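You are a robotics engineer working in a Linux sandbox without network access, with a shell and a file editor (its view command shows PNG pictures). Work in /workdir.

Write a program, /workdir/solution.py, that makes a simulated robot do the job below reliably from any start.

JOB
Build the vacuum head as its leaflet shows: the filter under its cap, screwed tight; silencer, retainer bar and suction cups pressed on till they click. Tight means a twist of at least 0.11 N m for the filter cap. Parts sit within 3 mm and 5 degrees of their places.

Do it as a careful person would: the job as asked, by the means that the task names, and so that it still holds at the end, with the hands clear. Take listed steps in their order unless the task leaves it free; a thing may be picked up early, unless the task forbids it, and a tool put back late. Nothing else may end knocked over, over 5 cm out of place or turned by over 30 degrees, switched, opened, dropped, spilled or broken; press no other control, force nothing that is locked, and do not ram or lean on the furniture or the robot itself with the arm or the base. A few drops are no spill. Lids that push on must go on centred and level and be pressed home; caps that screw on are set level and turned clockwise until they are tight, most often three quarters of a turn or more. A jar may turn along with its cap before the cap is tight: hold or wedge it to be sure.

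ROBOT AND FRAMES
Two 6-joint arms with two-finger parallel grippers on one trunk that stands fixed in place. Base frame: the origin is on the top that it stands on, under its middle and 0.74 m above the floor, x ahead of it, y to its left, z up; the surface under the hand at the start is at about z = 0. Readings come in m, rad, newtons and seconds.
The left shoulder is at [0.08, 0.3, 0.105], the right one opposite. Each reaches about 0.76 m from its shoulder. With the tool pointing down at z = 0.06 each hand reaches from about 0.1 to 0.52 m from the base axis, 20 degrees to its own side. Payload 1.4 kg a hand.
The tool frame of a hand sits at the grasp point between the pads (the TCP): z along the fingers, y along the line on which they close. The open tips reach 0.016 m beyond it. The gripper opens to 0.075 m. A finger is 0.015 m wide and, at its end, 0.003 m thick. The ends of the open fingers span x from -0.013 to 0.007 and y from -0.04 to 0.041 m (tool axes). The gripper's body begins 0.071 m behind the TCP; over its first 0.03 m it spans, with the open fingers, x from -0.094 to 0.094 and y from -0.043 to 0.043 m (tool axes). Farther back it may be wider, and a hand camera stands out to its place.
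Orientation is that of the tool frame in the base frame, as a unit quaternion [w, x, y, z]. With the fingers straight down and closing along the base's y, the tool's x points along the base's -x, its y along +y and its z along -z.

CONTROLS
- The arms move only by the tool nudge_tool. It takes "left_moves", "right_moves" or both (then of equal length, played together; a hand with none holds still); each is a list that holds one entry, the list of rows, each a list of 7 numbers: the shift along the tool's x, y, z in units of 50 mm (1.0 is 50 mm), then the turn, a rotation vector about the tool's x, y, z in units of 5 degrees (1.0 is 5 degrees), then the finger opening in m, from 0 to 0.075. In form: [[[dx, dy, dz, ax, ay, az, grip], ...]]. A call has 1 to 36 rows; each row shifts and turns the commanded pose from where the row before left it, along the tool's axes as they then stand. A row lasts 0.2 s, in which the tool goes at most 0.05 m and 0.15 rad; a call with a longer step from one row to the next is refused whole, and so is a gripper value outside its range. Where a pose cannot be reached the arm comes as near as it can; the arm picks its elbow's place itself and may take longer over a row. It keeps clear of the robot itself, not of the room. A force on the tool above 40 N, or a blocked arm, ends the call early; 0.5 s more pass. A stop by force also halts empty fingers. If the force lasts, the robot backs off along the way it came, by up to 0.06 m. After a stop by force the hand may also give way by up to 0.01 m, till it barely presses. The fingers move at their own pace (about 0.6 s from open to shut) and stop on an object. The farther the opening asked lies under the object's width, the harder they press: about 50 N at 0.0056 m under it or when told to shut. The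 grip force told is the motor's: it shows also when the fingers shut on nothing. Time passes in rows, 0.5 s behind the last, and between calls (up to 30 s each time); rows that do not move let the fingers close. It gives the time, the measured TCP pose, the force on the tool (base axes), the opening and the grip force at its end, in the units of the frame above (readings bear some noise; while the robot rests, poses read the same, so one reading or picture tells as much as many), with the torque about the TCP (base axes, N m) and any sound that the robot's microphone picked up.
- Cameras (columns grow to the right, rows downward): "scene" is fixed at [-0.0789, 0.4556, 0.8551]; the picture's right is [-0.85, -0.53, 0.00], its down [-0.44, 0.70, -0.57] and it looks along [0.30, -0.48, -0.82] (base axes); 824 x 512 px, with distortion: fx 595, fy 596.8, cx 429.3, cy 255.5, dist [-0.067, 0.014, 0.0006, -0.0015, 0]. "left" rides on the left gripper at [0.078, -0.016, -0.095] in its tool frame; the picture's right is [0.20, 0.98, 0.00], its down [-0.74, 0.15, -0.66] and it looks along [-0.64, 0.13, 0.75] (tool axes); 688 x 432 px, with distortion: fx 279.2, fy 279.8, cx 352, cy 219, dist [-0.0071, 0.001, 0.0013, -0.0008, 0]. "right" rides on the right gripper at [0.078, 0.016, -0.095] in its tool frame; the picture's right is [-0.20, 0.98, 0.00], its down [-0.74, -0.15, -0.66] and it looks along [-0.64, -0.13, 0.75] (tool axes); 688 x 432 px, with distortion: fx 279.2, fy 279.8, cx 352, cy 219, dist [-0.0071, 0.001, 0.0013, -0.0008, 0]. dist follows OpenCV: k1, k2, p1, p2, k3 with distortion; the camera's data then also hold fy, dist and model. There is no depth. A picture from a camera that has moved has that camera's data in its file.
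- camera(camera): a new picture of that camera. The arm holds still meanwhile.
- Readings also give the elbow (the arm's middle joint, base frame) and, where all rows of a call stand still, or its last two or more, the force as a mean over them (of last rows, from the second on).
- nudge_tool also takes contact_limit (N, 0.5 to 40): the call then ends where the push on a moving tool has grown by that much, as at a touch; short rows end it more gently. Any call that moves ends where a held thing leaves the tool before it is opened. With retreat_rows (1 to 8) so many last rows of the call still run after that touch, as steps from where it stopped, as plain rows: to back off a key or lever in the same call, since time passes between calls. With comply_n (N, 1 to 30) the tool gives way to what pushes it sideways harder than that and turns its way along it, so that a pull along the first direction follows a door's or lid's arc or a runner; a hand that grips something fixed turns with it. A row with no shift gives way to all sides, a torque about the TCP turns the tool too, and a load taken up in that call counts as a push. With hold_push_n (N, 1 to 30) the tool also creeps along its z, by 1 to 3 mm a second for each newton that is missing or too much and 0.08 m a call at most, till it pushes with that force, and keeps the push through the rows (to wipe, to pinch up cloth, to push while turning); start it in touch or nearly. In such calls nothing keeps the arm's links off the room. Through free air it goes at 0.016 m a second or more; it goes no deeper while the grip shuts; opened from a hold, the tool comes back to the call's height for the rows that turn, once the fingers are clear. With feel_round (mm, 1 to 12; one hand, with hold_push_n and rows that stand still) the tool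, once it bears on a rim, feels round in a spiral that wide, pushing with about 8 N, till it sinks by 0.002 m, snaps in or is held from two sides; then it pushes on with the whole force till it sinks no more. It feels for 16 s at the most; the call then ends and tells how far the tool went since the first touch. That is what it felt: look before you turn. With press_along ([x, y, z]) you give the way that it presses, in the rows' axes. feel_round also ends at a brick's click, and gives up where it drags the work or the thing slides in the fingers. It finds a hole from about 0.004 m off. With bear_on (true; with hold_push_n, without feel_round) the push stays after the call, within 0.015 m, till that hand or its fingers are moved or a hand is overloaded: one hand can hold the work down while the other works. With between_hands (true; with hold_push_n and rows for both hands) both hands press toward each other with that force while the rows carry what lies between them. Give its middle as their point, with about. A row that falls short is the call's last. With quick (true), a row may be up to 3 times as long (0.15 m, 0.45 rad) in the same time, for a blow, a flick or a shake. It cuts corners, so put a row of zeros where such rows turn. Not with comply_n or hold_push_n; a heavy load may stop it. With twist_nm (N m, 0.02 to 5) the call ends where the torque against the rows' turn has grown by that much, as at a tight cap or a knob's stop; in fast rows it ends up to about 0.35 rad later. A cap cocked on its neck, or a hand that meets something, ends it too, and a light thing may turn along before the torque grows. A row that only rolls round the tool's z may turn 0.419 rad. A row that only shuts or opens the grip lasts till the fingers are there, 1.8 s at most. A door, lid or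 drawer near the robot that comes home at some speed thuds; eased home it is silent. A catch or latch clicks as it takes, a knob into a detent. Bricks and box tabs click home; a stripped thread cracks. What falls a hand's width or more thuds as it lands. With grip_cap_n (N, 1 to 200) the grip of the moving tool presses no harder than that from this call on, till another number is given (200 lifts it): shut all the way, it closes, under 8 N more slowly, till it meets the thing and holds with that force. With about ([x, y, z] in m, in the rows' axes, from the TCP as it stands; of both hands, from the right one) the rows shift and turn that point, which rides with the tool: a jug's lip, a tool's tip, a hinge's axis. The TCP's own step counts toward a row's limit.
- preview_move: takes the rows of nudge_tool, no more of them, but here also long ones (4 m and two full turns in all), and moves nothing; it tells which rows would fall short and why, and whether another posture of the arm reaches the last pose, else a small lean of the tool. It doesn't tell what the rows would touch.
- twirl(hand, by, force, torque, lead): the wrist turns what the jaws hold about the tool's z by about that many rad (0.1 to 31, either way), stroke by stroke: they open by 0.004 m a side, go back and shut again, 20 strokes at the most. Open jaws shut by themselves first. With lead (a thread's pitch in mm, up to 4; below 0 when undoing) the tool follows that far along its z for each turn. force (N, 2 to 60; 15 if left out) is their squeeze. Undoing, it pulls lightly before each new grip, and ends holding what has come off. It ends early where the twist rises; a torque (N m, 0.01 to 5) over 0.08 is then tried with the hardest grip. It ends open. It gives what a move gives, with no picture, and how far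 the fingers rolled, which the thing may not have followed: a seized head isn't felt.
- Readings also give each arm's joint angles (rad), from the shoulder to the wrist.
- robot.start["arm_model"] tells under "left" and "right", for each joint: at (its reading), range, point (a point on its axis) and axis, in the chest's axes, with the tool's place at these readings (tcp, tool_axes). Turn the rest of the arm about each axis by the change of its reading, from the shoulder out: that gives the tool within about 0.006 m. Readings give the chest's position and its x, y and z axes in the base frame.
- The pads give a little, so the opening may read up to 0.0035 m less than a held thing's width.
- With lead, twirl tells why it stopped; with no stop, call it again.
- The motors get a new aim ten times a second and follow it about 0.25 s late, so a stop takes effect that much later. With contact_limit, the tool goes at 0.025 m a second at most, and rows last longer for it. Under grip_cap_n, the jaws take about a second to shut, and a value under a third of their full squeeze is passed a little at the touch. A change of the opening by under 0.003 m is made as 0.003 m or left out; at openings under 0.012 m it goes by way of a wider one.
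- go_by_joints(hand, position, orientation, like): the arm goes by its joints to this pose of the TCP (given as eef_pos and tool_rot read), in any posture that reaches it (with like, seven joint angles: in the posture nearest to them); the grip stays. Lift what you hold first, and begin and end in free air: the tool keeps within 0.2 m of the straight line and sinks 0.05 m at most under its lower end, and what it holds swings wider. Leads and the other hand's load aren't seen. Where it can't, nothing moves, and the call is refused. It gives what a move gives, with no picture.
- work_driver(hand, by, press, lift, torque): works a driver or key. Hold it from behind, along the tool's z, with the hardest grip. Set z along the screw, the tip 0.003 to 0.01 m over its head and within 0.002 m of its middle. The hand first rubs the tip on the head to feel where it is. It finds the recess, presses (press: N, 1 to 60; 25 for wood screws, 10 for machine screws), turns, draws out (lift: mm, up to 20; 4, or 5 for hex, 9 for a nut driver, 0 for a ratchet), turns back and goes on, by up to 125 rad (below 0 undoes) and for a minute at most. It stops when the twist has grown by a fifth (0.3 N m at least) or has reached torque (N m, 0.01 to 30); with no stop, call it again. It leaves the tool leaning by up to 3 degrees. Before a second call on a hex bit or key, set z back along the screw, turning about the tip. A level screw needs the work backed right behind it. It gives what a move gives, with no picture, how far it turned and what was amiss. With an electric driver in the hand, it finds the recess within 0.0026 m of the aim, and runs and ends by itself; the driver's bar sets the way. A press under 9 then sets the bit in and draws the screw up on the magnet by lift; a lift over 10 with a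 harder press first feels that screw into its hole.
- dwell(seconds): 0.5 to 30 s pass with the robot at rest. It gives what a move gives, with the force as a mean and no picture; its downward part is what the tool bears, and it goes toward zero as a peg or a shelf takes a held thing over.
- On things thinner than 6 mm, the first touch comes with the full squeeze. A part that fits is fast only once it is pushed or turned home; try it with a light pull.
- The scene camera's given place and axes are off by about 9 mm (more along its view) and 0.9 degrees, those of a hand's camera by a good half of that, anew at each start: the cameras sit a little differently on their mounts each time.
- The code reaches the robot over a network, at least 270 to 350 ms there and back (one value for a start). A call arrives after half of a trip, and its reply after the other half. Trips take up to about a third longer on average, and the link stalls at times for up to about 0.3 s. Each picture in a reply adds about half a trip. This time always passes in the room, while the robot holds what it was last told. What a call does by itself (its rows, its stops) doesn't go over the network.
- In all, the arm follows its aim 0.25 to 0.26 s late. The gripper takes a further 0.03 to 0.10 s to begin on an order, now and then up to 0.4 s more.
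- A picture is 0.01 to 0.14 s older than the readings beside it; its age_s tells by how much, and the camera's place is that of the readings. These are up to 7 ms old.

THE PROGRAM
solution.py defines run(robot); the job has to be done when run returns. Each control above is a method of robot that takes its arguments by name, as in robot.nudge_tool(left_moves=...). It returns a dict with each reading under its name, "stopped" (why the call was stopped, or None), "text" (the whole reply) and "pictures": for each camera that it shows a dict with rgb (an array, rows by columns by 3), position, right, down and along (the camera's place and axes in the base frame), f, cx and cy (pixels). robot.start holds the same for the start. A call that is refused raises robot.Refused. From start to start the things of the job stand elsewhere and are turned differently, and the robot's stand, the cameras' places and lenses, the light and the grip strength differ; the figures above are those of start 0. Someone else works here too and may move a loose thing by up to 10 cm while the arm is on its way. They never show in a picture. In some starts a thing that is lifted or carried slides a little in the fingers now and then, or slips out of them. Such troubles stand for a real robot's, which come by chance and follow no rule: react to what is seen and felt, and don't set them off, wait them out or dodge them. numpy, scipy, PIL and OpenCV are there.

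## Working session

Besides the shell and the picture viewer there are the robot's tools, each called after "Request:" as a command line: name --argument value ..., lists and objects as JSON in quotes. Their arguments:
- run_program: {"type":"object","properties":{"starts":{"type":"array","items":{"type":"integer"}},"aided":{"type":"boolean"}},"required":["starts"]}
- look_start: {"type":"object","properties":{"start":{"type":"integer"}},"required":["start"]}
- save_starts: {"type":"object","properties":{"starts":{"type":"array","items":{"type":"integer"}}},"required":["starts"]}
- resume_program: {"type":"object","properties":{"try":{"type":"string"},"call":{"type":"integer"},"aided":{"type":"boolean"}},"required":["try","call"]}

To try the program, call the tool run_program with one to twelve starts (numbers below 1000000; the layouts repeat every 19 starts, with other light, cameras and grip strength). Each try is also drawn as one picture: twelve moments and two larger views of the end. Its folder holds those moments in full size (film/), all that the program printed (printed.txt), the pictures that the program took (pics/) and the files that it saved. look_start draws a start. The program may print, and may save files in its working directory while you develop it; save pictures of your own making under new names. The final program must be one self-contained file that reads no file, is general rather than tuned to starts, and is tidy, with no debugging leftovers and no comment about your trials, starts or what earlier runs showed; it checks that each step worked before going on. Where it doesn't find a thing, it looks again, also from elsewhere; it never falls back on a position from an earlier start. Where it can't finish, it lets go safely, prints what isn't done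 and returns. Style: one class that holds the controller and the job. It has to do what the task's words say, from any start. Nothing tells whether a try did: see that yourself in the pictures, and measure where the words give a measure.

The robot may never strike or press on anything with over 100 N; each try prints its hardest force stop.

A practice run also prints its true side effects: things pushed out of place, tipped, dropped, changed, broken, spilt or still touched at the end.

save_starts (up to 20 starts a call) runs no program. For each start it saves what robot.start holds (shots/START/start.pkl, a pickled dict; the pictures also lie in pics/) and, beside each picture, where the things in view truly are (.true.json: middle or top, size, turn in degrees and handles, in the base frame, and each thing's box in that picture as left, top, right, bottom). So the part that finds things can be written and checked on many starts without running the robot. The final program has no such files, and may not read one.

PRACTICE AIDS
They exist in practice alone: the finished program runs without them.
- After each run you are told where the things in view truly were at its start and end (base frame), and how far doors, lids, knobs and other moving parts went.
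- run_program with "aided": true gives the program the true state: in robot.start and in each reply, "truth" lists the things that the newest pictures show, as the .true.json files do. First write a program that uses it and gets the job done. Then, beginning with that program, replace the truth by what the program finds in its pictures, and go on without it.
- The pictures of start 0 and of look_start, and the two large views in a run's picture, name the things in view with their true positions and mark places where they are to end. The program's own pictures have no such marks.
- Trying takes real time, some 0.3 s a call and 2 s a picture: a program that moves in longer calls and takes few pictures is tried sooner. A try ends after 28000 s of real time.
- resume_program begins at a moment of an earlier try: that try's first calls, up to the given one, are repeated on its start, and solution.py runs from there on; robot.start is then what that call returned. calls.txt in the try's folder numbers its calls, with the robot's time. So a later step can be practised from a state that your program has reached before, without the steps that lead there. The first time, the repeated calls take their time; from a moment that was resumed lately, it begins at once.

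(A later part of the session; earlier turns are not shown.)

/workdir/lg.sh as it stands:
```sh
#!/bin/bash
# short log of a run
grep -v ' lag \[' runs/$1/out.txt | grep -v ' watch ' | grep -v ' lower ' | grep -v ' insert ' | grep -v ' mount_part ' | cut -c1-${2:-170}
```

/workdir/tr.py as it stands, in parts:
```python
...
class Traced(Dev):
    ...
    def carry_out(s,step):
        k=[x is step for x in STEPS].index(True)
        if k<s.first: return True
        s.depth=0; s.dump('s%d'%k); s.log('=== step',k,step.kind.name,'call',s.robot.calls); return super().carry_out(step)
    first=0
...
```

Request:
run_program --starts '[209,210,212,213,214,216,220,223,224,227]' --aided true

```text
start 209: the program ran to its end; ended at 1882 s after 1087 calls; force stops 0; side effects: none; picture: runs/035_start209/film.png
truly, at the start (base frame, m): vacuum head body middle [0.314, 0.008, 0.039], turned -6.0 degrees; cup stem middle [0.156, 0.168, 0.027], turned -162.0 degrees; cup stem middle [0.264, 0.373, 0.027], turned -146.0 degrees; cup stem middle [0.209, 0.141, 0.027], turned 53.0 degrees; air filter middle [0.166, -0.107, 0.017], turned 59.0 degrees; retainer bar middle [0.275, 0.26, 0.02], turned -90.0 degrees; suction cup middle [0.246, -0.334, 0.012], turned 97.0 degrees; suction cup middle [0.293, -0.102, 0.012], turned -73.0 degrees; suction cup middle [0.221, -0.22, 0.02], turned -141.0 degrees; suction cup middle [0.274, -0.203, 0.02], turned 91.0 degrees; filter cap middle [0.321, -0.252, 0.022], turned -3.0 degrees; silencer middle [0.354, -0.19, 0.01], turned -161.0 degrees; stem board middle [0.24, 0.26, 0.013], turned -90.0 degrees; box leaflet middle [0.571, -0.412, 0.133], turned -90.0 degrees; cup board middle [0.24, -0.22,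 0.01], turned -90.0 degrees; backup pack leaflet middle [0.571, 0.452, 0.133], turned -90.0 degrees
truly, at the end (base frame, m): vacuum head body middle [0.314, 0.008, 0.039], turned -6.0 degrees; cup stem middle [0.325, -0.025, 0.076], turned -169.0 degrees; cup stem middle [0.353, -0.027, 0.076], turned -77.0 degrees; cup stem middle [0.297, -0.021, 0.076], turned 153.0 degrees; retainer bar middle [0.311, -0.023, 0.075], turned -6.0 degrees; suction cup middle [0.269, -0.018, 0.107], turned 96.0 degrees; suction cup middle [0.353, -0.027, 0.107], turned -35.0 degrees; suction cup middle [0.325, -0.025, 0.107], turned 172.0 degrees; suction cup middle [0.297, -0.021, 0.107], turned 177.0 degrees; filter cap middle [0.282, 0.042, 0.086], turned -68.0 degrees; silencer middle [0.357, 0.035, 0.077], turned 26.0 degrees; yellow t-shirt middle [0.265, 0.519, 0.011], its own corners (two of the hem, then the upper outer ends) [[0.385, 0.543, 0.013], [0.383, 0.478, 0.009], [0.297, 0.449, 0.009], [0.298, 0.592, 0.011]], the middle of its top edge [0.39, 0.522, 0.008], 27% lying open; teal t-shirt middle [0.315, -0.481, 0.011], its own corners (two of the hem, then the upper outer ends) [[0.435, -0.457, 0.013], [0.433, -0.522, 0.009], [0.347, -0.551, 0.009], [0.348, -0.408, 0.011]], the middle of its top edge [0.44, -0.478, 0.008], 28% lying open; stem board middle [0.24, 0.26, 0.013], turned -90.0 degrees; cup board middle [0.24, -0.22, 0.01], turned -90.0 degrees; backup pack leaflet middle [0.571, 0.452, 0.133], turned -90.0 degrees
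stem: the way is blocked
The vacuum head is built.

start 210: the program ran to its end; ended at 1537 s after 827 calls; force stops 0; side effects: none; picture: runs/035_start210/film.png
truly, at the start (base frame, m): vacuum head body middle [0.33, 0.077, 0.039], turned 88.0 degrees; cup stem middle [0.291, 0.451, 0.008], turned -12.0 degrees; cup stem middle [0.411, 0.381, 0.008], turned 68.0 degrees; cup stem middle [0.376, 0.229, 0.027], turned -148.0 degrees; cup stem middle [0.284, 0.26, 0.035], turned -145.0 degrees; retainer bar middle [0.325, 0.31, 0.02], turned -90.0 degrees; suction cup middle [0.306, -0.129, 0.02], turned -74.0 degrees; suction cup middle [0.298, -0.187, 0.02], turned -32.0 degrees; suction cup middle [0.382, -0.26, 0.012], turned -137.0 degrees; suction cup middle [0.276, -0.287, 0.012], turned -37.0 degrees; filter cap middle [0.351, -0.124, 0.025], turned -163.0 degrees; silencer middle [0.304, -0.028, 0.01], turned 45.0 degrees; stem board middle [0.29, 0.31, 0.013], turned -90.0 degrees; teal t-shirt middle [0.365, -0.431, 0.011], its own corners (two of the hem, then the upper outer ends) [[0.485, -0.407, 0.013], [0.483, -0.472, 0.009], [0.397, -0.501, 0.009], [0.398, -0.358, 0.011]], the middle of its top edge [0.49, -0.428, 0.008], 28% lying open; cup board middle [0.287, -0.169, 0.01], turned -90.0 degrees; box leaflet middle [0.621, -0.362, 0.133], turned -90.0 degrees
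truly, at the end (base frame, m): vacuum head body middle [0.33, 0.077, 0.039], turned 88.0 degrees; cup stem middle [0.363, 0.118, 0.076], turned 100.0 degrees; cup stem middle [0.362, 0.09, 0.076], turned -137.0 degrees; cup stem middle [0.36, 0.034, 0.076], turned 105.0 degrees; cup stem middle [0.361, 0.062, 0.076], turned 138.0 degrees; retainer bar middle [0.361, 0.076, 0.075], turned -92.0 degrees; suction cup middle [0.36, 0.034, 0.107], turned 15.0 degrees; suction cup middle [0.361, 0.062, 0.107], turned -33.0 degrees; suction cup middle [0.363, 0.118, 0.107], turned -116.0 degrees; suction cup middle [0.362, 0.09, 0.107], turned -23.0 degrees; filter cap middle [0.298, 0.042, 0.086], turned -151.0 degrees; silencer middle [0.301, 0.118, 0.077], turned -17.0 degrees; stem board middle [0.29, 0.31, 0.013], turned -90.0 degrees; teal t-shirt middle [0.365, -0.431, 0.011], its own corners (two of the hem, then the upper outer ends) [[0.485, -0.407, 0.013], [0.483, -0.472, 0.009], [0.397, -0.501, 0.009], [0.398, -0.358, 0.011]], the middle of its top edge [0.49, -0.428, 0.008], 28% lying open; yellow t-shirt middle [0.315, 0.569, 0.011], its own corners (two of the hem, then the upper outer ends) [[0.435, 0.593, 0.013], [0.433, 0.528, 0.009], [0.347, 0.499, 0.009], [0.348, 0.642, 0.011]], the middle of its top edge [0.44, 0.572, 0.008], 28% lying open; cup board middle [0.287, -0.169, 0.01], turned -90.0 degrees
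suction cup: it is no longer there
The vacuum head is built.

start 212: the program ran to its end; ended at 1706 s after 842 calls; force stops 0; side effects: none; picture: runs/035_start212/film.png
truly, at the start (base frame, m): vacuum head body middle [0.263, 0.135, 0.039], turned 173.0 degrees; cup stem middle [0.328, 0.248, 0.027], turned 167.0 degrees; cup stem middle [0.309, 0.476, 0.027], turned 147.0 degrees; cup stem middle [0.337, 0.327, 0.008], turned 115.0 degrees; cup stem middle [0.242, 0.264, 0.035], turned -29.0 degrees; air filter middle [0.209, -0.156, 0.025], turned -80.0 degrees; retainer bar middle [0.25, 0.355, 0.02], turned -89.0 degrees; suction cup middle [0.271, -0.032, 0.02], turned 28.0 degrees; suction cup middle [0.271, -0.098, 0.02], turned -3.0 degrees; suction cup middle [0.301, -0.142, 0.02], turned 125.0 degrees; suction cup middle [0.149, -0.027, 0.012], turned -75.0 degrees; filter cap middle [0.354, -0.198, 0.017], turned 26.0 degrees; silencer middle [0.346, -0.086, 0.01], turned 20.0 degrees; teal t-shirt middle [0.315, -0.381, 0.011], its own corners (two of the hem, then the upper outer ends) [[0.435, -0.357, 0.013], [0.433, -0.422, 0.009], [0.347, -0.451, 0.009], [0.348, -0.308, 0.011]], the middle of its top edge [0.44, -0.378, 0.008], 28% lying open; box leaflet middle [0.571, -0.312, 0.133], turned -90.0 degrees; stem board middle [0.215, 0.355, 0.013], turned -89.0 degrees
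truly, at the end (base frame, m): vacuum head body middle [0.263, 0.135, 0.039], turned 173.0 degrees; cup stem middle [0.281, 0.165, 0.076], turned 23.0 degrees; cup stem middle [0.309, 0.161, 0.076], turned 82.0 degrees; cup stem middle [0.226, 0.172, 0.076], turned -174.0 degrees; cup stem middle [0.253, 0.168, 0.076], turned 158.0 degrees; retainer bar middle [0.267, 0.166, 0.075], turned 173.0 degrees; suction cup middle [0.309, 0.161, 0.107], turned 20.0 degrees; suction cup middle [0.253, 0.168, 0.107], turned 158.0 degrees; suction cup middle [0.226, 0.172, 0.107], turned 56.0 degrees; suction cup middle [0.281, 0.164, 0.107], turned 143.0 degrees; filter cap middle [0.295, 0.1, 0.086], turned 53.0 degrees; silencer middle [0.22, 0.109, 0.077], turned -112.0 degrees; stem board middle [0.215, 0.355, 0.013], turned -89.0 degrees; teal t-shirt middle [0.315, -0.381, 0.011], its own corners (two of the hem, then the upper outer ends) [[0.435, -0.357, 0.013], [0.433, -0.422, 0.009], [0.347, -0.451, 0.009], [0.348, -0.308, 0.011]], the middle of its top edge [0.44, -0.378, 0.008], 28% lying open; yellow t-shirt middle [0.265, 0.619, 0.011], its own corners (two of the hem, then the upper outer ends) [[0.385, 0.643, 0.013], [0.383, 0.578, 0.009], [0.297, 0.549, 0.009], [0.298, 0.692, 0.011]], the middle of its top edge [0.39, 0.622, 0.008], 27% lying open; cup board middle [0.24, -0.12, 0.01], turned -90.0 degrees
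silencer: the way is blocked
silencer: it has slid in the fingers
silencer: the other hand did not get hold of it
suction cup: the way is blocked
The vacuum head is built.

start 213: the program ran to its end; ended at 1917 s after 1098 calls; force stops 0; side effects: none; picture: runs/035_start213/film.png
truly, at the start (base frame, m): vacuum head body middle [0.305, 0.037, 0.039], turned 135.0 degrees; cup stem middle [0.366, 0.278, 0.027], turned -96.0 degrees; cup stem middle [0.257, 0.298, 0.037], turned 90.0 degrees; cup stem middle [0.257, 0.25, 0.037], turned 90.0 degrees; cup stem middle [0.257, 0.202, 0.037], turned 90.0 degrees; air filter middle [0.356, -0.335, 0.017], turned -51.0 degrees; retainer bar middle [0.32, 0.274, 0.02], turned -90.0 degrees; suction cup middle [0.225, -0.102, 0.012], turned 32.0 degrees; suction cup middle [0.306, -0.334, 0.012], turned -98.0 degrees; suction cup middle [0.264, -0.309, 0.02], turned -92.0 degrees; filter cap middle [0.341, -0.197, 0.025], turned 160.0 degrees; silencer middle [0.305, -0.085, 0.01], turned -86.0 degrees; stem board middle [0.285, 0.274, 0.013], turned -90.0 degrees; cup board middle [0.29, -0.22, 0.01], turned -90.0 degrees; teal t-shirt middle [0.365, -0.481, 0.011], its own corners (two of the hem, then the upper outer ends) [[0.485, -0.457, 0.013], [0.483, -0.522, 0.009], [0.397, -0.551, 0.009], [0.398, -0.408, 0.011]], the middle of its top edge [0.49, -0.478, 0.008], 28% lying open; box leaflet middle [0.621, -0.412, 0.133], turned -90.0 degrees
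truly, at the end (base frame, m): vacuum head body middle [0.305, 0.037, 0.039], turned 135.0 degrees; cup stem middle [0.317, 0.069, 0.076], turned -146.0 degrees; cup stem middle [0.298, 0.089, 0.076], turned 58.0 degrees; cup stem middle [0.357, 0.03, 0.076], turned 30.0 degrees; cup stem middle [0.337, 0.049, 0.076], turned 59.0 degrees; retainer bar middle [0.327, 0.059, 0.075], turned -45.0 degrees; suction cup middle [0.357, 0.03, 0.107], turned 64.0 degrees; suction cup middle [0.337, 0.049, 0.108], turned 46.0 degrees; suction cup middle [0.317, 0.069, 0.107], turned 105.0 degrees; suction cup middle [0.298, 0.088, 0.107], turned -46.0 degrees; filter cap middle [0.308, -0.01, 0.086], turned 5.0 degrees; silencer middle [0.255, 0.043, 0.077], turned 118.0 degrees; yellow t-shirt middle [0.315, 0.519, 0.011], its own corners (two of the hem, then the upper outer ends) [[0.435, 0.543, 0.013], [0.433, 0.478, 0.009], [0.347, 0.449, 0.009], [0.348, 0.592, 0.011]], the middle of its top edge [0.44, 0.522, 0.008], 27% lying open; teal t-shirt middle [0.365, -0.481, 0.011], its own corners (two of the hem, then the upper outer ends) [[0.485, -0.457, 0.013], [0.483, -0.522, 0.009], [0.397, -0.551, 0.009], [0.398, -0.408, 0.011]], the middle of its top edge [0.49, -0.478, 0.008], 28% lying open; stem board middle [0.285, 0.274, 0.013], turned -90.0 degrees; cup board middle [0.29, -0.22, 0.01], turned -90.0 degrees
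The vacuum head is built.

start 214: the program ran to its end; ended at 1424 s after 759 calls; force stops 0; side effects: none; picture: runs/035_start214/film.png
truly, at the start (base frame, m): vacuum head body middle [0.314, 0.12, 0.039], turned -84.0 degrees; cup stem middle [0.329, 0.478, 0.027], turned 21.0 degrees; cup stem middle [0.216, 0.241, 0.027], turned 99.0 degrees; cup stem middle [0.326, 0.24, 0.027], turned 88.0 degrees; cup stem middle [0.323, 0.389, 0.025], turned 91.0 degrees; air filter middle [0.28, -0.031, 0.025], turned -116.0 degrees; retainer bar middle [0.345, 0.364, 0.02], turned -99.0 degrees; suction cup middle [0.337, -0.002, 0.012], turned -58.0 degrees; suction cup middle [0.207, -0.006, 0.012], turned 44.0 degrees; suction cup middle [0.38, -0.049, 0.012], turned 168.0 degrees; filter cap middle [0.353, -0.253, 0.016], turned -66.0 degrees; silencer middle [0.279, -0.275, 0.01], turned 84.0 degrees; teal t-shirt middle [0.365, -0.381, 0.011], its own corners (two of the hem, then the upper outer ends) [[0.485, -0.357, 0.013], [0.483, -0.422, 0.009], [0.397, -0.451, 0.009], [0.398, -0.308, 0.011]], the middle of its top edge [0.49, -0.378, 0.008], 28% lying open; stem board middle [0.309, 0.368, 0.013], turned -97.0 degrees; box leaflet middle [0.621, -0.312, 0.133], turned -90.0 degrees; cup board middle [0.29, -0.12, 0.01], turned -90.0 degrees
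truly, at the end (base frame, m): vacuum head body middle [0.314, 0.12, 0.039], turned -84.0 degrees; cup stem middle [0.282, 0.13, 0.076], turned 5.0 degrees; retainer bar middle [0.283, 0.116, 0.075], turned 97.0 degrees; suction cup middle [0.288, 0.075, 0.107], turned -65.0 degrees; suction cup middle [0.282, 0.13, 0.107], turned -24.0 degrees; suction cup middle [0.278, 0.158, 0.107], turned 87.0 degrees; suction cup middle [0.285, 0.103, 0.107], turned -83.0 degrees; filter cap middle [0.341, 0.159, 0.086], turned 82.0 degrees; silencer middle [0.349, 0.083, 0.077], turned 126.0 degrees; stem board middle [0.309, 0.368, 0.013], turned -97.0 degrees; teal t-shirt middle [0.365, -0.381, 0.011], its own corners (two of the hem, then the upper outer ends) [[0.485, -0.357, 0.013], [0.483, -0.422, 0.009], [0.397, -0.451, 0.009], [0.398, -0.308, 0.011]], the middle of its top edge [0.49, -0.378, 0.008], 27% lying open; yellow t-shirt middle [0.315, 0.619, 0.011], its own corners (two of the hem, then the upper outer ends) [[0.435, 0.643, 0.013], [0.433, 0.578, 0.009], [0.347, 0.549, 0.009], [0.348, 0.692, 0.011]], the middle of its top edge [0.44, 0.622, 0.008], 27% lying open; cup board middle [0.29, -0.12, 0.01], turned -90.0 degrees; backup pack leaflet middle [0.621, 0.552, 0.133], turned -90.0 degrees; box leaflet middle [0.621, -0.312, 0.133], turned -90.0 degrees
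The vacuum head is built.

start 216: the program ran to its end; ended at 1333 s after 683 calls; force stops 0; side effects: none; picture: runs/035_start216/film.png
truly, at the start (base frame, m): vacuum head body middle [0.266, -0.074, 0.039], turned -96.0 degrees; cup stem middle [0.365, 0.104, 0.027], turned 26.0 degrees; cup stem middle [0.21, 0.056, 0.027], turned -76.0 degrees; cup stem middle [0.258, 0.272, 0.027], turned 112.0 degrees; cup stem middle [0.28, 0.173, 0.035], turned -50.0 degrees; air filter middle [0.256, -0.201, 0.017], turned 20.0 degrees; retainer bar middle [0.314, 0.167, 0.02], turned -86.0 degrees; suction cup middle [0.302, -0.199, 0.012], turned -56.0 degrees; suction cup middle [0.372, -0.41, 0.012], turned -94.0 degrees; suction cup middle [0.314, -0.328, 0.02], turned 8.0 degrees; suction cup middle [0.257, -0.28, 0.02], turned -39.0 degrees; filter cap middle [0.395, -0.331, 0.021], turned 10.0 degrees; silencer middle [0.347, -0.262, 0.018], turned -176.0 degrees; cup board middle [0.29, -0.32, 0.01], turned -90.0 degrees; yellow t-shirt middle [0.315, 0.419, 0.011], its own corners (two of the hem, then the upper outer ends) [[0.435, 0.443, 0.013], [0.433, 0.378, 0.009], [0.347, 0.349, 0.009], [0.348, 0.492, 0.011]], the middle of its top edge [0.44, 0.422, 0.008], 27% lying open; stem board middle [0.279, 0.165, 0.013], turned -86.0 degrees
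truly, at the end (base frame, m): vacuum head body middle [0.266, -0.074, 0.039], turned -96.0 degrees; cup stem middle [0.237, -0.057, 0.076], turned -53.0 degrees; cup stem middle [0.24, -0.029, 0.076], turned -172.0 degrees; cup stem middle [0.231, -0.112, 0.076], turned 92.0 degrees; retainer bar middle [0.235, -0.071, 0.075], turned -96.0 degrees; suction cup middle [0.231, -0.113, 0.107], turned -76.0 degrees; suction cup middle [0.234, -0.085, 0.107], turned -10.0 degrees; suction cup middle [0.24, -0.029, 0.107], turned 18.0 degrees; suction cup middle [0.237, -0.057, 0.107], turned 92.0 degrees; filter cap middle [0.301, -0.042, 0.086], turned -108.0 degrees; silencer middle [0.293, -0.117, 0.077], turned -6.0 degrees; yellow t-shirt middle [0.315, 0.419, 0.011], its own corners (two of the hem, then the upper outer ends) [[0.435, 0.443, 0.013], [0.433, 0.378, 0.009], [0.347, 0.349, 0.009], [0.348, 0.492, 0.011]], the middle of its top edge [0.44, 0.422, 0.008], 27% lying open; cup board middle [0.29, -0.32, 0.01], turned -90.0 degrees; teal t-shirt middle [0.365, -0.581, 0.011], its own corners (two of the hem, then the upper outer ends) [[0.485, -0.557, 0.013], [0.483, -0.622, 0.009], [0.397, -0.651, 0.009], [0.398, -0.508, 0.011]], the middle of its top edge [0.49, -0.578, 0.008], 28% lying open; stem board middle [0.279, 0.165, 0.013], turned -86.0 degrees; backup pack leaflet middle [0.621, 0.352, 0.133], turned -90.0 degrees
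The vacuum head is built.

start 220: the program ran to its end; ended at 2597 s after 1502 calls; force stops 0; side effects: head cup is still touched; picture: runs/035_start220/film.png
truly, at the start (base frame, m): vacuum head body middle [0.369, 0.054, 0.039], turned 14.0 degrees; cup stem middle [0.305, 0.336, 0.026], turned -104.0 degrees; cup stem middle [0.358, 0.206, 0.027], turned 84.0 degrees; cup stem middle [0.261, 0.288, 0.037], turned 85.0 degrees; cup stem middle [0.318, 0.214, 0.035], turned 117.0 degrees; air filter middle [0.255, -0.205, 0.025], turned -26.0 degrees; retainer bar middle [0.327, 0.305, 0.02], turned -97.0 degrees; suction cup middle [0.373, -0.215, 0.012], turned 150.0 degrees; suction cup middle [0.38, -0.079, 0.012], turned 15.0 degrees; suction cup middle [0.442, -0.291, 0.012], turned 82.0 degrees; suction cup middle [0.262, -0.242, 0.02], turned 90.0 degrees; filter cap middle [0.322, -0.17, 0.029], turned 90.0 degrees; silencer middle [0.343, -0.317, 0.01], turned 121.0 degrees; stem board middle [0.291, 0.309, 0.013], turned -95.0 degrees; teal t-shirt middle [0.365, -0.431, 0.011], its own corners (two of the hem, then the upper outer ends) [[0.485, -0.407, 0.013], [0.483, -0.472, 0.009], [0.397, -0.501, 0.009], [0.398, -0.358, 0.011]], the middle of its top edge [0.49, -0.428, 0.008], 28% lying open; cup board middle [0.29, -0.17, 0.01], turned -90.0 degrees
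truly, at the end (base frame, m): vacuum head body middle [0.369, 0.054, 0.039], turned 14.0 degrees; cup stem middle [0.417, 0.034, 0.076], turned -98.0 degrees; cup stem middle [0.39, 0.027, 0.076], turned 104.0 degrees; cup stem middle [0.336, 0.013, 0.076], turned -95.0 degrees; cup stem middle [0.363, 0.02, 0.076], turned 132.0 degrees; retainer bar middle [0.376, 0.024, 0.075], turned 13.0 degrees; suction cup middle [0.337, 0.012, 0.108], turned 171.0 degrees; suction cup middle [0.321, 0.048, 0.075], turned 108.0 degrees; suction cup middle [0.47, -0.047, 0.012], turned -46.0 degrees; suction cup middle [0.279, 0.045, 0.197], turned 165.0 degrees; filter cap middle [0.326, 0.075, 0.086], turned 120.0 degrees; silencer middle [0.4, 0.093, 0.077], turned 59.0 degrees; stem board middle [0.291, 0.309, 0.013], turned -95.0 degrees; yellow t-shirt middle [0.315, 0.569, 0.011], its own corners (two of the hem, then the upper outer ends) [[0.435, 0.593, 0.013], [0.433, 0.528, 0.009], [0.347, 0.499, 0.009], [0.348, 0.642, 0.011]], the middle of its top edge [0.44, 0.572, 0.008], 27% lying open; cup board middle [0.29, -0.17, 0.01], turned -90.0 degrees; vacuum head leaflet middle [0.621, 0.07, 0.133], turned -90.0 degrees
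silencer: the fingers did not get hold of it
suction cup: it does not show in its place
suction cup: it does not show in its place
suction cup: it does not show in its place
suction cup: it has shifted in the fingers
suction cup: it has shifted in the fingers
suction cup: it does not show in its place

start 223: the program ran to its end; ended at 1769 s after 956 calls; force stops 0; side effects: none; picture: runs/035_start223/film.png
truly, at the start (base frame, m): vacuum head body middle [0.36, -0.068, 0.039], turned 10.0 degrees; cup stem middle [0.38, 0.188, 0.027], turned 30.0 degrees; cup stem middle [0.325, 0.253, 0.035], turned -146.0 degrees; cup stem middle [0.274, 0.269, 0.027], turned -7.0 degrees; cup stem middle [0.35, 0.044, 0.027], turned 41.0 degrees; air filter middle [0.375, -0.405, 0.017], turned 145.0 degrees; retainer bar middle [0.337, 0.154, 0.02], turned -93.0 degrees; suction cup middle [0.351, -0.345, 0.02], turned 89.0 degrees; suction cup middle [0.318, -0.203, 0.012], turned -89.0 degrees; suction cup middle [0.279, -0.278, 0.02], turned 27.0 degrees; suction cup middle [0.287, -0.442, 0.012], turned 57.0 degrees; filter cap middle [0.27, -0.375, 0.025], turned 55.0 degrees; silencer middle [0.399, -0.188, 0.01], turned -159.0 degrees; cup board middle [0.29, -0.32, 0.01], turned -90.0 degrees; yellow t-shirt middle [0.315, 0.419, 0.011], its own corners (two of the hem, then the upper outer ends) [[0.435, 0.443, 0.013], [0.433, 0.378, 0.009], [0.347, 0.349, 0.009], [0.348, 0.492, 0.011]], the middle of its top edge [0.44, 0.422, 0.008], 27% lying open; stem board middle [0.302, 0.156, 0.013], turned -93.0 degrees
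truly, at the end (base frame, m): vacuum head body middle [0.36, -0.068, 0.039], turned 10.0 degrees; cup stem middle [0.379, -0.096, 0.076], turned 40.0 degrees; cup stem middle [0.407, -0.091, 0.076], turned 134.0 degrees; cup stem middle [0.352, -0.101, 0.076], turned -170.0 degrees; cup stem middle [0.325, -0.105, 0.076], turned -24.0 degrees; retainer bar middle [0.366, -0.098, 0.075], turned 10.0 degrees; suction cup middle [0.352, -0.101, 0.107], turned 105.0 degrees; suction cup middle [0.407, -0.091, 0.107], turned 176.0 degrees; suction cup middle [0.379, -0.096, 0.107], turned 39.0 degrees; suction cup middle [0.325, -0.105, 0.107], turned 68.0 degrees; filter cap middle [0.32, -0.044, 0.086], turned -6.0 degrees; silencer middle [0.394, -0.03, 0.077], turned -125.0 degrees; yellow t-shirt middle [0.315, 0.419, 0.011], its own corners (two of the hem, then the upper outer ends) [[0.435, 0.443, 0.013], [0.433, 0.378, 0.009], [0.347, 0.349, 0.009], [0.348, 0.492, 0.011]], the middle of its top edge [0.44, 0.422, 0.008], 27% lying open; cup board middle [0.29, -0.32, 0.01], turned -90.0 degrees; teal t-shirt middle [0.365, -0.581, 0.011], its own corners (two of the hem, then the upper outer ends) [[0.485, -0.557, 0.013], [0.483, -0.622, 0.009], [0.397, -0.651, 0.009], [0.398, -0.508, 0.011]], the middle of its top edge [0.49, -0.578, 0.008], 28% lying open; stem board middle [0.302, 0.156, 0.013], turned -93.0 degrees
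filter: it is no longer there
filter cap: the way is blocked
silencer: it has slid in the fingers
retainer bar: it slipped out of the fingers
The vacuum head is built.

start 224: the program ran to its end; ended at 1296 s after 700 calls; force stops 0; side effects: none; picture: runs/035_start224/film.png
truly, at the start (base frame, m): vacuum head body middle [0.206, 0.128, 0.039], turned 88.0 degrees; cup stem middle [0.293, 0.245, 0.027], turned -165.0 degrees; cup stem middle [0.303, 0.466, 0.027], turned -93.0 degrees; cup stem middle [0.221, 0.253, 0.027], turned 71.0 degrees; air filter middle [0.25, -0.065, 0.025], turned -163.0 degrees; retainer bar middle [0.275, 0.36, 0.02], turned -90.0 degrees; suction cup middle [0.127, -0.003, 0.012], turned -127.0 degrees; suction cup middle [0.246, -0.024, 0.02], turned 139.0 degrees; suction cup middle [0.304, 0.0, 0.012], turned 151.0 degrees; suction cup middle [0.332, -0.153, 0.012], turned -50.0 degrees; filter cap middle [0.236, -0.146, 0.025], turned -177.0 degrees; silencer middle [0.272, -0.184, 0.032], turned 90.0 degrees; teal t-shirt middle [0.315, -0.381, 0.011], its own corners (two of the hem, then the upper outer ends) [[0.435, -0.357, 0.013], [0.433, -0.422, 0.009], [0.347, -0.451, 0.009], [0.348, -0.308, 0.011]], the middle of its top edge [0.44, -0.378, 0.008], 28% lying open; box leaflet middle [0.571, -0.312, 0.133], turned -90.0 degrees; stem board middle [0.24, 0.36, 0.013], turned -90.0 degrees; vacuum head leaflet middle [0.571, 0.12, 0.133], turned -90.0 degrees
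truly, at the end (base frame, m): vacuum head body middle [0.206, 0.128, 0.039], turned 88.0 degrees; cup stem middle [0.235, 0.085, 0.076], turned -1.0 degrees; cup stem middle [0.236, 0.113, 0.076], turned 163.0 degrees; cup stem middle [0.238, 0.14, 0.076], turned -155.0 degrees; cup stem middle [0.239, 0.169, 0.076], turned -140.0 degrees; retainer bar middle [0.237, 0.127, 0.075], turned -92.0 degrees; suction cup middle [0.239, 0.169, 0.107], turned 31.0 degrees; suction cup middle [0.235, 0.085, 0.107], turned 48.0 degrees; suction cup middle [0.236, 0.113, 0.107], turned 151.0 degrees; suction cup middle [0.238, 0.14, 0.107], turned -154.0 degrees; filter cap middle [0.174, 0.093, 0.086], turned -17.0 degrees; silencer middle [0.177, 0.169, 0.077], turned -32.0 degrees; stem board middle [0.24, 0.36, 0.013], turned -90.0 degrees; teal t-shirt middle [0.315, -0.381, 0.011], its own corners (two of the hem, then the upper outer ends) [[0.435, -0.357, 0.013], [0.433, -0.422, 0.009], [0.347, -0.451, 0.009], [0.348, -0.308, 0.011]], the middle of its top edge [0.44, -0.378, 0.008], 28% lying open; yellow t-shirt middle [0.265, 0.619, 0.011], its own corners (two of the hem, then the upper outer ends) [[0.385, 0.643, 0.013], [0.383, 0.578, 0.009], [0.297, 0.549, 0.009], [0.298, 0.692, 0.011]], the middle of its top edge [0.39, 0.622, 0.008], 27% lying open; cup board middle [0.24, -0.12, 0.01], turned -90.0 degrees
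The vacuum head is built.

start 227: the program ran to its end; ended at 1717 s after 956 calls; force stops 0; side effects: none; picture: runs/035_start227/film.png
truly, at the start (base frame, m): vacuum head body middle [0.172, 0.01, 0.039], turned -173.0 degrees; cup stem middle [0.276, 0.306, 0.027], turned -84.0 degrees; cup stem middle [0.192, 0.164, 0.035], turned -145.0 degrees; cup stem middle [0.143, 0.111, 0.008], turned 177.0 degrees; cup stem middle [0.267, 0.155, 0.027], turned 34.0 degrees; air filter middle [0.202, -0.097, 0.009], turned 0.0 degrees; retainer bar middle [0.225, 0.26, 0.02], turned -90.0 degrees; suction cup middle [0.223, -0.246, 0.02], turned 115.0 degrees; suction cup middle [0.236, -0.335, 0.012], turned -77.0 degrees; suction cup middle [0.122, -0.111, 0.012], turned -139.0 degrees; suction cup middle [0.177, -0.268, 0.02], turned -80.0 degrees; filter cap middle [0.411, -0.195, 0.017], turned -2.0 degrees; silencer middle [0.203, -0.197, 0.018], turned -162.0 degrees; box leaflet middle [0.521, -0.412, 0.133], turned -90.0 degrees; backup pack leaflet middle [0.521, 0.452, 0.133], turned -90.0 degrees; stem board middle [0.19, 0.26, 0.013], turned -90.0 degrees
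truly, at the end (base frame, m): vacuum head body middle [0.172, 0.011, 0.039], turned -173.0 degrees; cup stem middle [0.183, 0.043, 0.076], turned 145.0 degrees; cup stem middle [0.155, 0.04, 0.076], turned -159.0 degrees; cup stem middle [0.127, 0.036, 0.076], turned -128.0 degrees; cup stem middle [0.21, 0.047, 0.076], turned 127.0 degrees; retainer bar middle [0.168, 0.041, 0.075], turned -172.0 degrees; suction cup middle [0.21, 0.047, 0.107], turned 78.0 degrees; suction cup middle [0.127, 0.036, 0.107], turned -54.0 degrees; suction cup middle [0.183, 0.043, 0.107], turned -57.0 degrees; suction cup middle [0.155, 0.04, 0.107], turned 162.0 degrees; filter cap middle [0.212, -0.016, 0.086], turned 6.0 degrees; silencer middle [0.136, -0.025, 0.077], turned -49.0 degrees; teal t-shirt middle [0.265, -0.481, 0.011], its own corners (two of the hem, then the upper outer ends) [[0.385, -0.457, 0.013], [0.383, -0.522, 0.009], [0.297, -0.551, 0.009], [0.298, -0.408, 0.011]], the middle of its top edge [0.39, -0.478, 0.008], 28% lying open; yellow t-shirt middle [0.215, 0.519, 0.011], its own corners (two of the hem, then the upper outer ends) [[0.335, 0.543, 0.013], [0.333, 0.478, 0.009], [0.247, 0.449, 0.009], [0.248, 0.592, 0.011]], the middle of its top edge [0.34, 0.522, 0.008], 27% lying open; stem board middle [0.19, 0.26, 0.013], turned -90.0 degrees; cup board middle [0.19, -0.22, 0.01], turned -90.0 degrees
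stem: the way is blocked
stem: no hand can get at it
suction cup: the way is blocked
The vacuum head is built.
```

```bash
cd /workdir; for s in 209 213 220; do grep -E 'TUG|=== step (2|7|8|9|10|11)' runs/035_start$s/out.txt | awk '{printf "%s | ", $0} END{print ""}' | sed 's/  */ /g; s/TUG //g; s/ push//g; s/=== step/\n/g'; done; bash lg.sh 035_start220 170 | sed -n '/=== step 8/,$p' | grep -v ' tug ' | grep -v -- '-> ' | head -130
```

```text
 2 silencer call 283 | before False | after True | after True | 
 7 retainer bar call 536 | before False | after True | after True | 
 8 suction cup call 661 | before False | after True | after True | 
 9 suction cup call 766 | before False | after True | after True | 
 10 suction cup call 870 | before False | after True | after True | 
 11 suction cup call 977 | before False | after True | after True | 

 2 silencer call 260 | before False | after False | after True | 
 7 retainer bar call 544 | before False | after True | after True | 
 8 suction cup call 673 | before False | after True | after True | 
 9 suction cup call 779 | before False | after True | after True | 
 10 suction cup call 890 | before False | after True | after True | 
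 11 suction cup call 989 | before False | after True | after True | 

 2 silencer call 251 | before False | after True | after True | 
 7 retainer bar call 571 | before False | after True | after True | 
 8 suction cup call 689 | before False | after True | after False | before False | after True | after False | before False | after True | after False | before False | after True | after True | 
 9 suction cup call 1335 | before False | after False | 
=== step 8 suction cup call 689
  #689 t1254 cpu195 pick suction cup left T[-2  0 24] 0.0208 0.0120
    take left True w 14.8 of 20.8 N 14.4 err [-0.4  0.6 -0.7] tilt 15 h 25 q1.00/51
    held 2 [True, True] d [ 0.3 -0.5 -2. ] ang 0.4 q0.95/76 at [-43.  -30.3 129.6] true [-43.6 -30.3 129. ] tilt 3
    lined 1 [True, True] q0.83/75 miss [-0.1 -0.5 -0.1] at [-42.1 -31.5 118.9] true [-42.9 -31.6 119. ] tilt 2
  TUG before push False
  #719 t1312 cpu198 push suction cup
    #726 !! ['heard: snap'] None
  TUG after push True
  seat offset 0.0000 [True, True] q ['q0.96/115', 'q0.33/109'] true [-41.7 -30.8 107. ] tilt 1
  #746 t1342 cpu198 regrip suction cup
    take left True w 19.6 of 20.8 N 14.9 err [-0.5  0.7 -0.8] tilt 15 h 114 q0.33/109
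  #755 t1359 cpu199 push suction cup
      #786 !! ['heard: pop'] None
  TUG after push False
  seat offset None [True, True] q ['q0.11/124', 'q0.13/124'] true [-56.8   8.   80. ] tilt 125
  seat offset None [True, True] q ['q0.12/90', 'q0.14/91'] true [-56.8   8.   80. ] tilt 125
  SETBACK it does not show in its place
  #800 t1426 cpu205 survey
    #812 no travel left T[334  -4 166]
    #812 no travel left T[334  -4 151]
    #812 no travel left T[334  -4 136]
    #812 no travel left T[265  55 173]
    #812 no travel left T[265  55 158]
    #812 no travel left T[265  55 143]
    #842 no travel right T[334   4 166]
    #842 no travel right T[334   4 151]
    #842 no travel right T[334   4 136]
    #842 no travel right T[265 -55 173]
    #842 no travel right T[265 -55 158]
    #842 no travel right T[265 -55 143]
    #860 t1520 cpu206 find_body L18
    map 2 2 cup cup cup cup
  #860 t1520 cpu253 pick suction cup right T[-1 -2 24] 0.0208 0.0120
    take right True w 15.2 of 20.8 N 11.9 err [-0.3 -0.1 -0.5] tilt 15 h 25 q1.00/52
    held 2 [True, True] d [ 4.1  0.1 -2.6] ang 0.9 q0.82/62 at [-41.9 -32.1 126.4] true [-41.9 -31.8 126. ] tilt 2
    lined 5 [True, True] q0.96/48 miss [-0.1 -0.2 -0.4] at [-42.1 -31.1 118.6] true [-41.9 -31.8 118. ] tilt 1
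  TUG before push False
  #900 t1612 cpu258 push suction cup
    #907 !! ['heard: snap'] None
  TUG after push True
  seat offset -0.0005 [True, True] q ['q0.93/85', 'q0.92/85'] true [-42.9 -31.6 107. ] tilt 0
  #928 t1643 cpu258 regrip suction cup
    take left True w 20.0 of 20.8 N 14.4 err [-0.   0.3 -0.3] tilt 15 h 119 q0.92/85
  #937 t1663 cpu259 push suction cup
      #966 !! ['heard: pop'] None
  TUG after push False
  seat offset None [True, True] q ['q0.07/123', 'q0.08/121'] true [-49.  -14.6  92. ] tilt 81
  seat offset None [True, True] q ['q0.08/99', 'q0.06/99'] true [-49.  -14.6  92. ] tilt 81
  SETBACK it does not show in its place
  #985 t1728 cpu264 survey
    #1000 no travel left T[253  34 175]
    #1000 no travel left T[253  34 160]
    #1000 no travel left T[253  34 145]
    #1006 no travel left T[286 281 173]
    #1006 no travel left T[286 281 158]
    #1006 no travel left T[286 281 143]
    #1030 no travel right T[253 -34 175]
    #1030 no travel right T[253 -34 160]
    #1030 no travel right T[253 -34 145]
    #1036 no travel right T[ 286 -281  173]
    #1036 no travel right T[ 286 -281  158]
    #1048 t1823 cpu265 find_body L19
    map 2 2 cup cup cup cup
  #1048 t1823 cpu324 pick suction cup left T[-2  6 22] 0.0208 0.0120
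    take left True w 18.9 of 20.8 N 21.3 err [ 0.2  0.3 -0.3] tilt 30 h 31 q1.00/63
    held 2 [True, True] d [-1.1 -0.   0.1] ang 0.4 q0.95/59 at [-41.5 -31.1 128. ] true [-41.7 -30.8 128. ] tilt 0
    lined 2 [True, True] q0.86/63 miss [ 0.3  0.2 -0.2] at [-41.6 -30.8 118.8] true [-41.7 -30.8 119. ] tilt 1
  TUG before push False
  #1081 t1910 cpu327 push suction cup
    #1090 !! ['heard: snap'] None
  TUG after push True
  seat offset 0.0011 [True, True] q ['q0.95/109', 'q0.95/109'] true [-41. -32. 108.] tilt 1
  #1107 t1941 cpu328 regrip suction cup
    take left True w 20.0 of 20.8 N 15.4 err [0.9 0.3 0.7] tilt 15 h 119 q0.95/109
  #1116 t1956 cpu328 push suction cup
      #1146 !! ['heard: pop'] None
  TUG after push False
  #1152 !! ['heard: thud'] None
  seat offset None [True, True] q ['q0.06/110', 'q0.05/118'] true [-53.1 -10.5  92. ] tilt 73
  seat offset None [True, True] q ['q0.24/113', 'q0.17/120'] true [-53.1 -10.5  92. ] tilt 73
  SETBACK it does not show in its place
  #1163 t2020 cpu333 survey
    #1235 t2122 cpu334 find_body L22
    map 2 2 cup cup cup cup
  #1235 t2122 cpu400 pick suction cup right T[-2  0 24] 0.0208 0.0120
    take right True w 14.4 of 20.8 N 16.4 err [ 1.3 -0.  -0.2] tilt 15 h 24 q1.00/51
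    held 2 [True, True] d [ 1.6 -0.1 -2.4] ang 0.7 q0.90/59 at [-41.1 -31.  126.9] true [-41.7 -30.8 127. ] tilt 0
    lined 2 [True, True] q0.86/59 miss [ 0.4 -0.2  0.2] at [-41.5 -31.3 119.2] true [-41.7 -30.8 119. ] tilt 1
  TUG before push False
  #1266 t2204 cpu404 push suction cup
    #1273 !! ['heard: snap'] None
  TUG after push True
  seat offset -0.0003 [True, True] q ['q0.94/106', 'q0.92/106'] true [-41.7 -30.8 107. ] tilt 0
  #1291 t2232 cpu404 regrip suction cup
    take left True w 19.6 of 20.8 N 15.5 err [ 0.7  0.1 -0.2] tilt 15 h 114 q0.92/106
  #1300 t2252 cpu405 push suction cup
  TUG after push True
  seat offset -0.0002 [True, True] q ['q0.97/125', 'q0.31/124'] true [-41.7 -30.8 107. ] tilt 0
=== step 9 suction cup call 1335
  #1335 t2296 cpu409 pick suction cup left T[ 2  6 25] 0.0208 0.0120
    take left True w 20.0 of 20.8 N 15.7 err [ 0.7 -0.4 -0. ] tilt 29 h 103 q0.72/36
    held 2 [True, True] d [-3.   0.3  1.2] ang 0.6 q0.93/43 at [-14.9 -29.3 124.7] true [-15.5 -29.1 125. ] tilt 1
    SETBACK it has shifted in the fingers
  SETBACK it has shifted in the fingers
    SETBACK it has shifted in the fingers
  SETBACK it has shifted in the fingers
    lined 1 [True, True] q1.00/39 miss [0.2 0.1 1.3] at [-13.9 -31.  120.3] true [-15.  -31.3 120. ] tilt 1
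  TUG before push False
  #1383 t2378 cpu415 push suction cup
  TUG after push False
  #1410 !! ['heard: thud'] None
  seat offset None [True, True] q ['q0.13/112', 'q0.08/112'] true [-41.2 -33.  108. ] tilt 10
  seat offset None [True, True] q ['q0.14/101', 'q0.08/99'] true [-41.2 -33.  108. ] tilt 10
  SETBACK it does not show in its place
  #1420 t2437 cpu419 survey
    #1492 t2541 cpu420 find_body L22
    map 2 2 cup cup cup
  #1492 t2541 cpu478 pick suction cup right T[ 0  1 -5] 0.0162 0.0120
    take right True w 14.4 of 16.2 N 15.6 err [-0.6  1.6  0.4] tilt 0 h 37 q1.00/43
  #1500 t2587 cpu478 hand_over suction cup suction cup
Traceback (most recent call last):
  File "/workdir/tr.py", line 105, in full
    else: b=(cls or Traced)(robot); b.build()
                                    ~~~~~~~^^
  File "/workdir/vh.py", line 2061, in build
    undone = list(dropwhile(self.carry_out, STEPS))
  File "/workdir/tr.py", line 53, in carry_out
    s.depth=0; s.dump('s%d'%k); s.log('=== step',k,step.kind.name,'call',s.robot.calls); return super().carry_out(step)
                                                                                                ~~~~~~~~~~~~~~~~~^^^^^^
```

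```bash
cd /workdir; awk '/#755 t1359/,/TUG after/' runs/035_start220/out.txt | cut -c1-100 | head -40;  awk '/#1383 t2378/,/TUG after/' runs/035_start220/out.txt | cut -c1-100 | head -32; awk '/#719 t1312/,/TUG after/' runs/035_start220/out.txt | cut -c1-100 | head -32
```

```text
  #755 t1359 cpu199 push suction cup
    #756 lag [0.2 1.2 0.1] z 114.4 F [ 0.3 -0.7  0.8] Tz -0.01 w 0.0192
    #758 lag [ 3.3 -4.   3.6] z 113.3 F [ 0.9 -1.4  6.6] Tz -0.01 w 0.0192
    #760 lag [ 5.7 -7.2  5.8] z 112.6 F [ 0.9 -1.6 10.5] Tz -0.03 w 0.0192
    #762 lag [ 8.6 -9.3  7.8] z 111.9 F [ 0.2 -0.6 13.1] Tz 0.0 w 0.0192
    #764 lag [ 10.7 -11.9  10. ] z 111.4 F [ 0.2 -1.2 16.4] Tz 0.0 w 0.0192
    #766 lag [ 12.7 -15.5  11.7] z 110.6 F [ 0.5 -1.2 20.1] Tz 0.0 w 0.0192
    #768 lag [ 13.9 -18.   12.4] z 108.8 F [ 0.8 -2.  22.8] Tz -0.01 w 0.0192
    #770 lag [ 16.8 -20.1  12.9] z 107.1 F [ 1.1 -3.2 23.6] Tz -0.03 w 0.0192
    #772 lag [ 18.8 -23.2  13. ] z 105.0 F [ 1.  -2.5 24.9] Tz -0.04 w 0.0192
    #773 lag [-1.2  0.4  4.6] z 110.9 F [-1.   1.1  7.8] Tz 0.01 w 0.0192
    #773 t1378 cpu199 tug left 0.0139
      #774 lag [-1.6 -0.1  3.8] z 111.1 F [-1.6  1.8  4.3] Tz -0.01 w 0.0192
      #775 lag [-1.3  0.   3.1] z 111.4 F [-1.1  1.6  3.5] Tz 0.02 w 0.0192
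      #776 lag [-1.   0.1  2.4] z 111.8 F [-1.3  1.4  0.7] Tz 0.0 w 0.0192
      #777 lag [-1.4 -0.3  1.5] z 111.9 F [-1.2  0.5  1.7] Tz -0.04 w 0.0192
      #778 lag [-1.2 -0.4  0.9] z 112.3 F [ 0.4 -0.4  1.2] Tz -0.03 w 0.0192
      #779 lag [-1.3 -0.4  0.6] z 112.9 F [-1.1  1.1 -0.2] Tz 0.0 w 0.0192
      #780 lag [-1.  -0.2 -0.1] z 113.2 F [-0.6  0.6  0.4] Tz 0.01 w 0.0192
      #781 lag [-1.2 -0.4 -1. ] z 113.4 F [-0.8  1.2  0.3] Tz 0.0 w 0.0192
      #782 lag [-1.  -0.3 -1.5] z 113.8 F [-0.3  0.2 -1.4] Tz 0.01 w 0.0192
      #783 lag [-0.9 -0.3 -1.7] z 114.7 F [-0.7  0.6 -2.9] Tz 0.01 w 0.0192
      #784 lag [-0.6 -0.  -2.2] z 115.2 F [-0.6  0.3 -2.8] Tz 0.04 w 0.0192
      #785 lag [-0.7 -0.1 -3.1] z 115.3 F [-0.   0.1 -2.6] Tz 0.02 w 0.0192
      #786 !! ['heard: pop'] None
      #786 lag [-0.1 -0.3 -0.3] z 119.0 F [-0.2  0.3  0.1] Tz 0.0 w 0.0192
      #786 t1396 cpu199 lower left 0.0139
        #787 lag [-0.9 -0.5  1.7] z 118.0 F [ 0.4 -1.4  2.8] Tz -0.01 w 0.0192
        #788 lag [-0.9 -0.2  3.2] z 116.5 F [ 0.4 -0.8  5.7] Tz 0.02 w 0.0192
        -> 0.0114
      -> False
    -> False
  TUG after push False
  #1383 t2378 cpu415 push suction cup
    #1384 lag [ 3.4 -1.2  6.4] z 131.7 F [-1.1  0.1  3.7] Tz 0.02 w 0.0196
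    #1386 lag [10.5 -3.7 19.9] z 127.5 F [-0.4 -0.3  9.4] Tz 0.04 w 0.0196
    #1388 lag [17.2 -5.3 29.2] z 125.6 F [ 0.  -1.2 15.6] Tz 0.03 w 0.0196
    #1390 lag [24.6 -6.7 38.6] z 124.2 F [ 0.2 -0.8 19. ] Tz 0.01 w 0.0196
    #1392 lag [31.1 -7.6 46.4] z 121.7 F [ 1.1 -1.6 23. ] Tz 0.0 w 0.0196
    #1393 lag [ 5.  -2.9 12.3] z 129.1 F [-1.9 -1.7  7.5] Tz 0.02 w 0.0196
    #1393 t2390 cpu415 tug left 0.0145
      #1394 lag [ 5.2 -3.  11.5] z 129.3 F [-1.4 -0.8  5.6] Tz 0.0 w 0.0196
      #1395 lag [ 5.3 -3.1 10.7] z 129.5 F [-1.2 -0.9  5.3] Tz 0.04 w 0.0196
      #1396 lag [ 5.5 -2.9  9.9] z 129.7 F [-0.7 -0.4  4.6] Tz 0.02 w 0.0196
      #1397 lag [ 4.7 -3.3  9. ] z 129.9 F [ 0.  -0.3  3.7] Tz 0.02 w 0.0196
      #1398 lag [ 4.7 -3.4  8. ] z 129.9 F [0.2 0.1 3.7] Tz 0.02 w 0.0196
      #1399 lag [ 4.3 -3.   7.4] z 130.2 F [ 0.  -0.4  3.7] Tz -0.01 w 0.0196
      #1400 lag [ 3.8 -2.8  7. ] z 130.8 F [0.1 0.1 2.5] Tz 0.01 w 0.0196
      #1401 lag [ 3.7 -2.7  6. ] z 130.8 F [-0.1  0.2  2.4] Tz 0.02 w 0.0196
      #1402 lag [ 3.3 -2.5  5.3] z 131.2 F [ 0.1 -0.4  2.2] Tz 0.05 w 0.0196
      #1403 lag [ 3.3 -2.1  4.5] z 131.4 F [-0.  -0.7  2.3] Tz 0.04 w 0.0196
      #1404 lag [ 2.7 -1.8  3.8] z 131.6 F [ 0.2 -0.6  1.3] Tz 0.06 w 0.0196
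      #1405 lag [ 2.7 -1.8  2.8] z 131.6 F [ 0.2 -0.9  1.1] Tz -0.01 w 0.0196
      #1406 lag [ 1.4 -1.4  2.3] z 132.2 F [ 0.1  0.4 -0. ] Tz 0.01 w 0.0196
      #1407 lag [ 1.6 -1.1  1.5] z 132.3 F [-0.4  0.2  0.2] Tz 0.01 w 0.0196
      #1407 t2409 cpu415 lower left 0.0145
        #1408 lag [ 1.9 -2.5  3.3] z 131.1 F [ 0.2 -0.4  2.3] Tz 0.0 w 0.0196
        #1409 lag [ 2.7 -2.8  5.6] z 130.4 F [-0.1 -0.5  4.4] Tz 0.01 w 0.0196
        -> 0.0126
      -> False
    -> False
  TUG after push False
  #719 t1312 cpu198 push suction cup
    #720 lag [ 0.3 -0.   3.2] z 121.6 F [ 0.4 -0.7  6.4] Tz -0.01 w 0.0196
    #722 lag [ 4.  -4.1  5.8] z 119.7 F [ 0.1 -0.8  9.5] Tz -0.01 w 0.0196
    #724 lag [ 5.8 -7.6  7.6] z 118.6 F [-0.3 -0.5 11.1] Tz -0.02 w 0.0196
    #726 !! ['heard: snap'] None
    #726 lag [ 8.2 -9.2  7.2] z 115.5 F [ 0.3 -0.5 10.5] Tz 0.01 w 0.0196
    #728 lag [  9.9 -12.1   9.2] z 114.8 F [ 0.4 -0.4 15. ] Tz -0.02 w 0.0196
    #730 lag [ 12.8 -14.1  11. ] z 114.2 F [ 1.  -2.  19.6] Tz 0.03 w 0.0196
    #732 lag [ 14.  -16.3  11.4] z 112.2 F [ 1.  -2.4 21.5] Tz -0.05 w 0.0196
    #733 lag [0.1 0.3 5.3] z 115.7 F [ 0.3 -0.7  9.4] Tz 0.01 w 0.0196
    #733 t1327 cpu198 tug left 0.0139
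      #734 lag [0.  0.1 4.6] z 116.0 F [-1.2  0.7  5. ] Tz 0.02 w 0.0196
      #735 lag [-0.1  0.   3.6] z 116.0 F [-0.8  1.   4.2] Tz 0.02 w 0.0196
      #736 lag [-0.1 -0.1  2.8] z 116.2 F [-1.3  0.5  2.6] Tz -0.01 w 0.0196
      #737 lag [ 0.  -0.1  2.2] z 116.7 F [-1.2  1.4 -0. ] Tz 0.0 w 0.0196
      #738 lag [ 0.  -0.2  1.8] z 117.3 F [-1.   0.8 -0.8] Tz 0.03 w 0.0196
      #739 lag [ 0.2 -0.3  1.2] z 117.6 F [-0.6  1.1 -1.4] Tz 0.01 w 0.0196
      #740 lag [ 0.2 -0.2  0.7] z 118.1 F [-0.3  0.2 -2. ] Tz 0.01 w 0.0196
      #741 lag [ 0.3 -0.4 -0.3] z 118.2 F [-1.1  0.9 -3.5] Tz 0.01 w 0.0196
      #742 lag [ 0.2 -0.4  1.6] z 118.1 F [-0.2 -0.8 -0.4] Tz -0.01 w 0.0196
  TUG after push True
```

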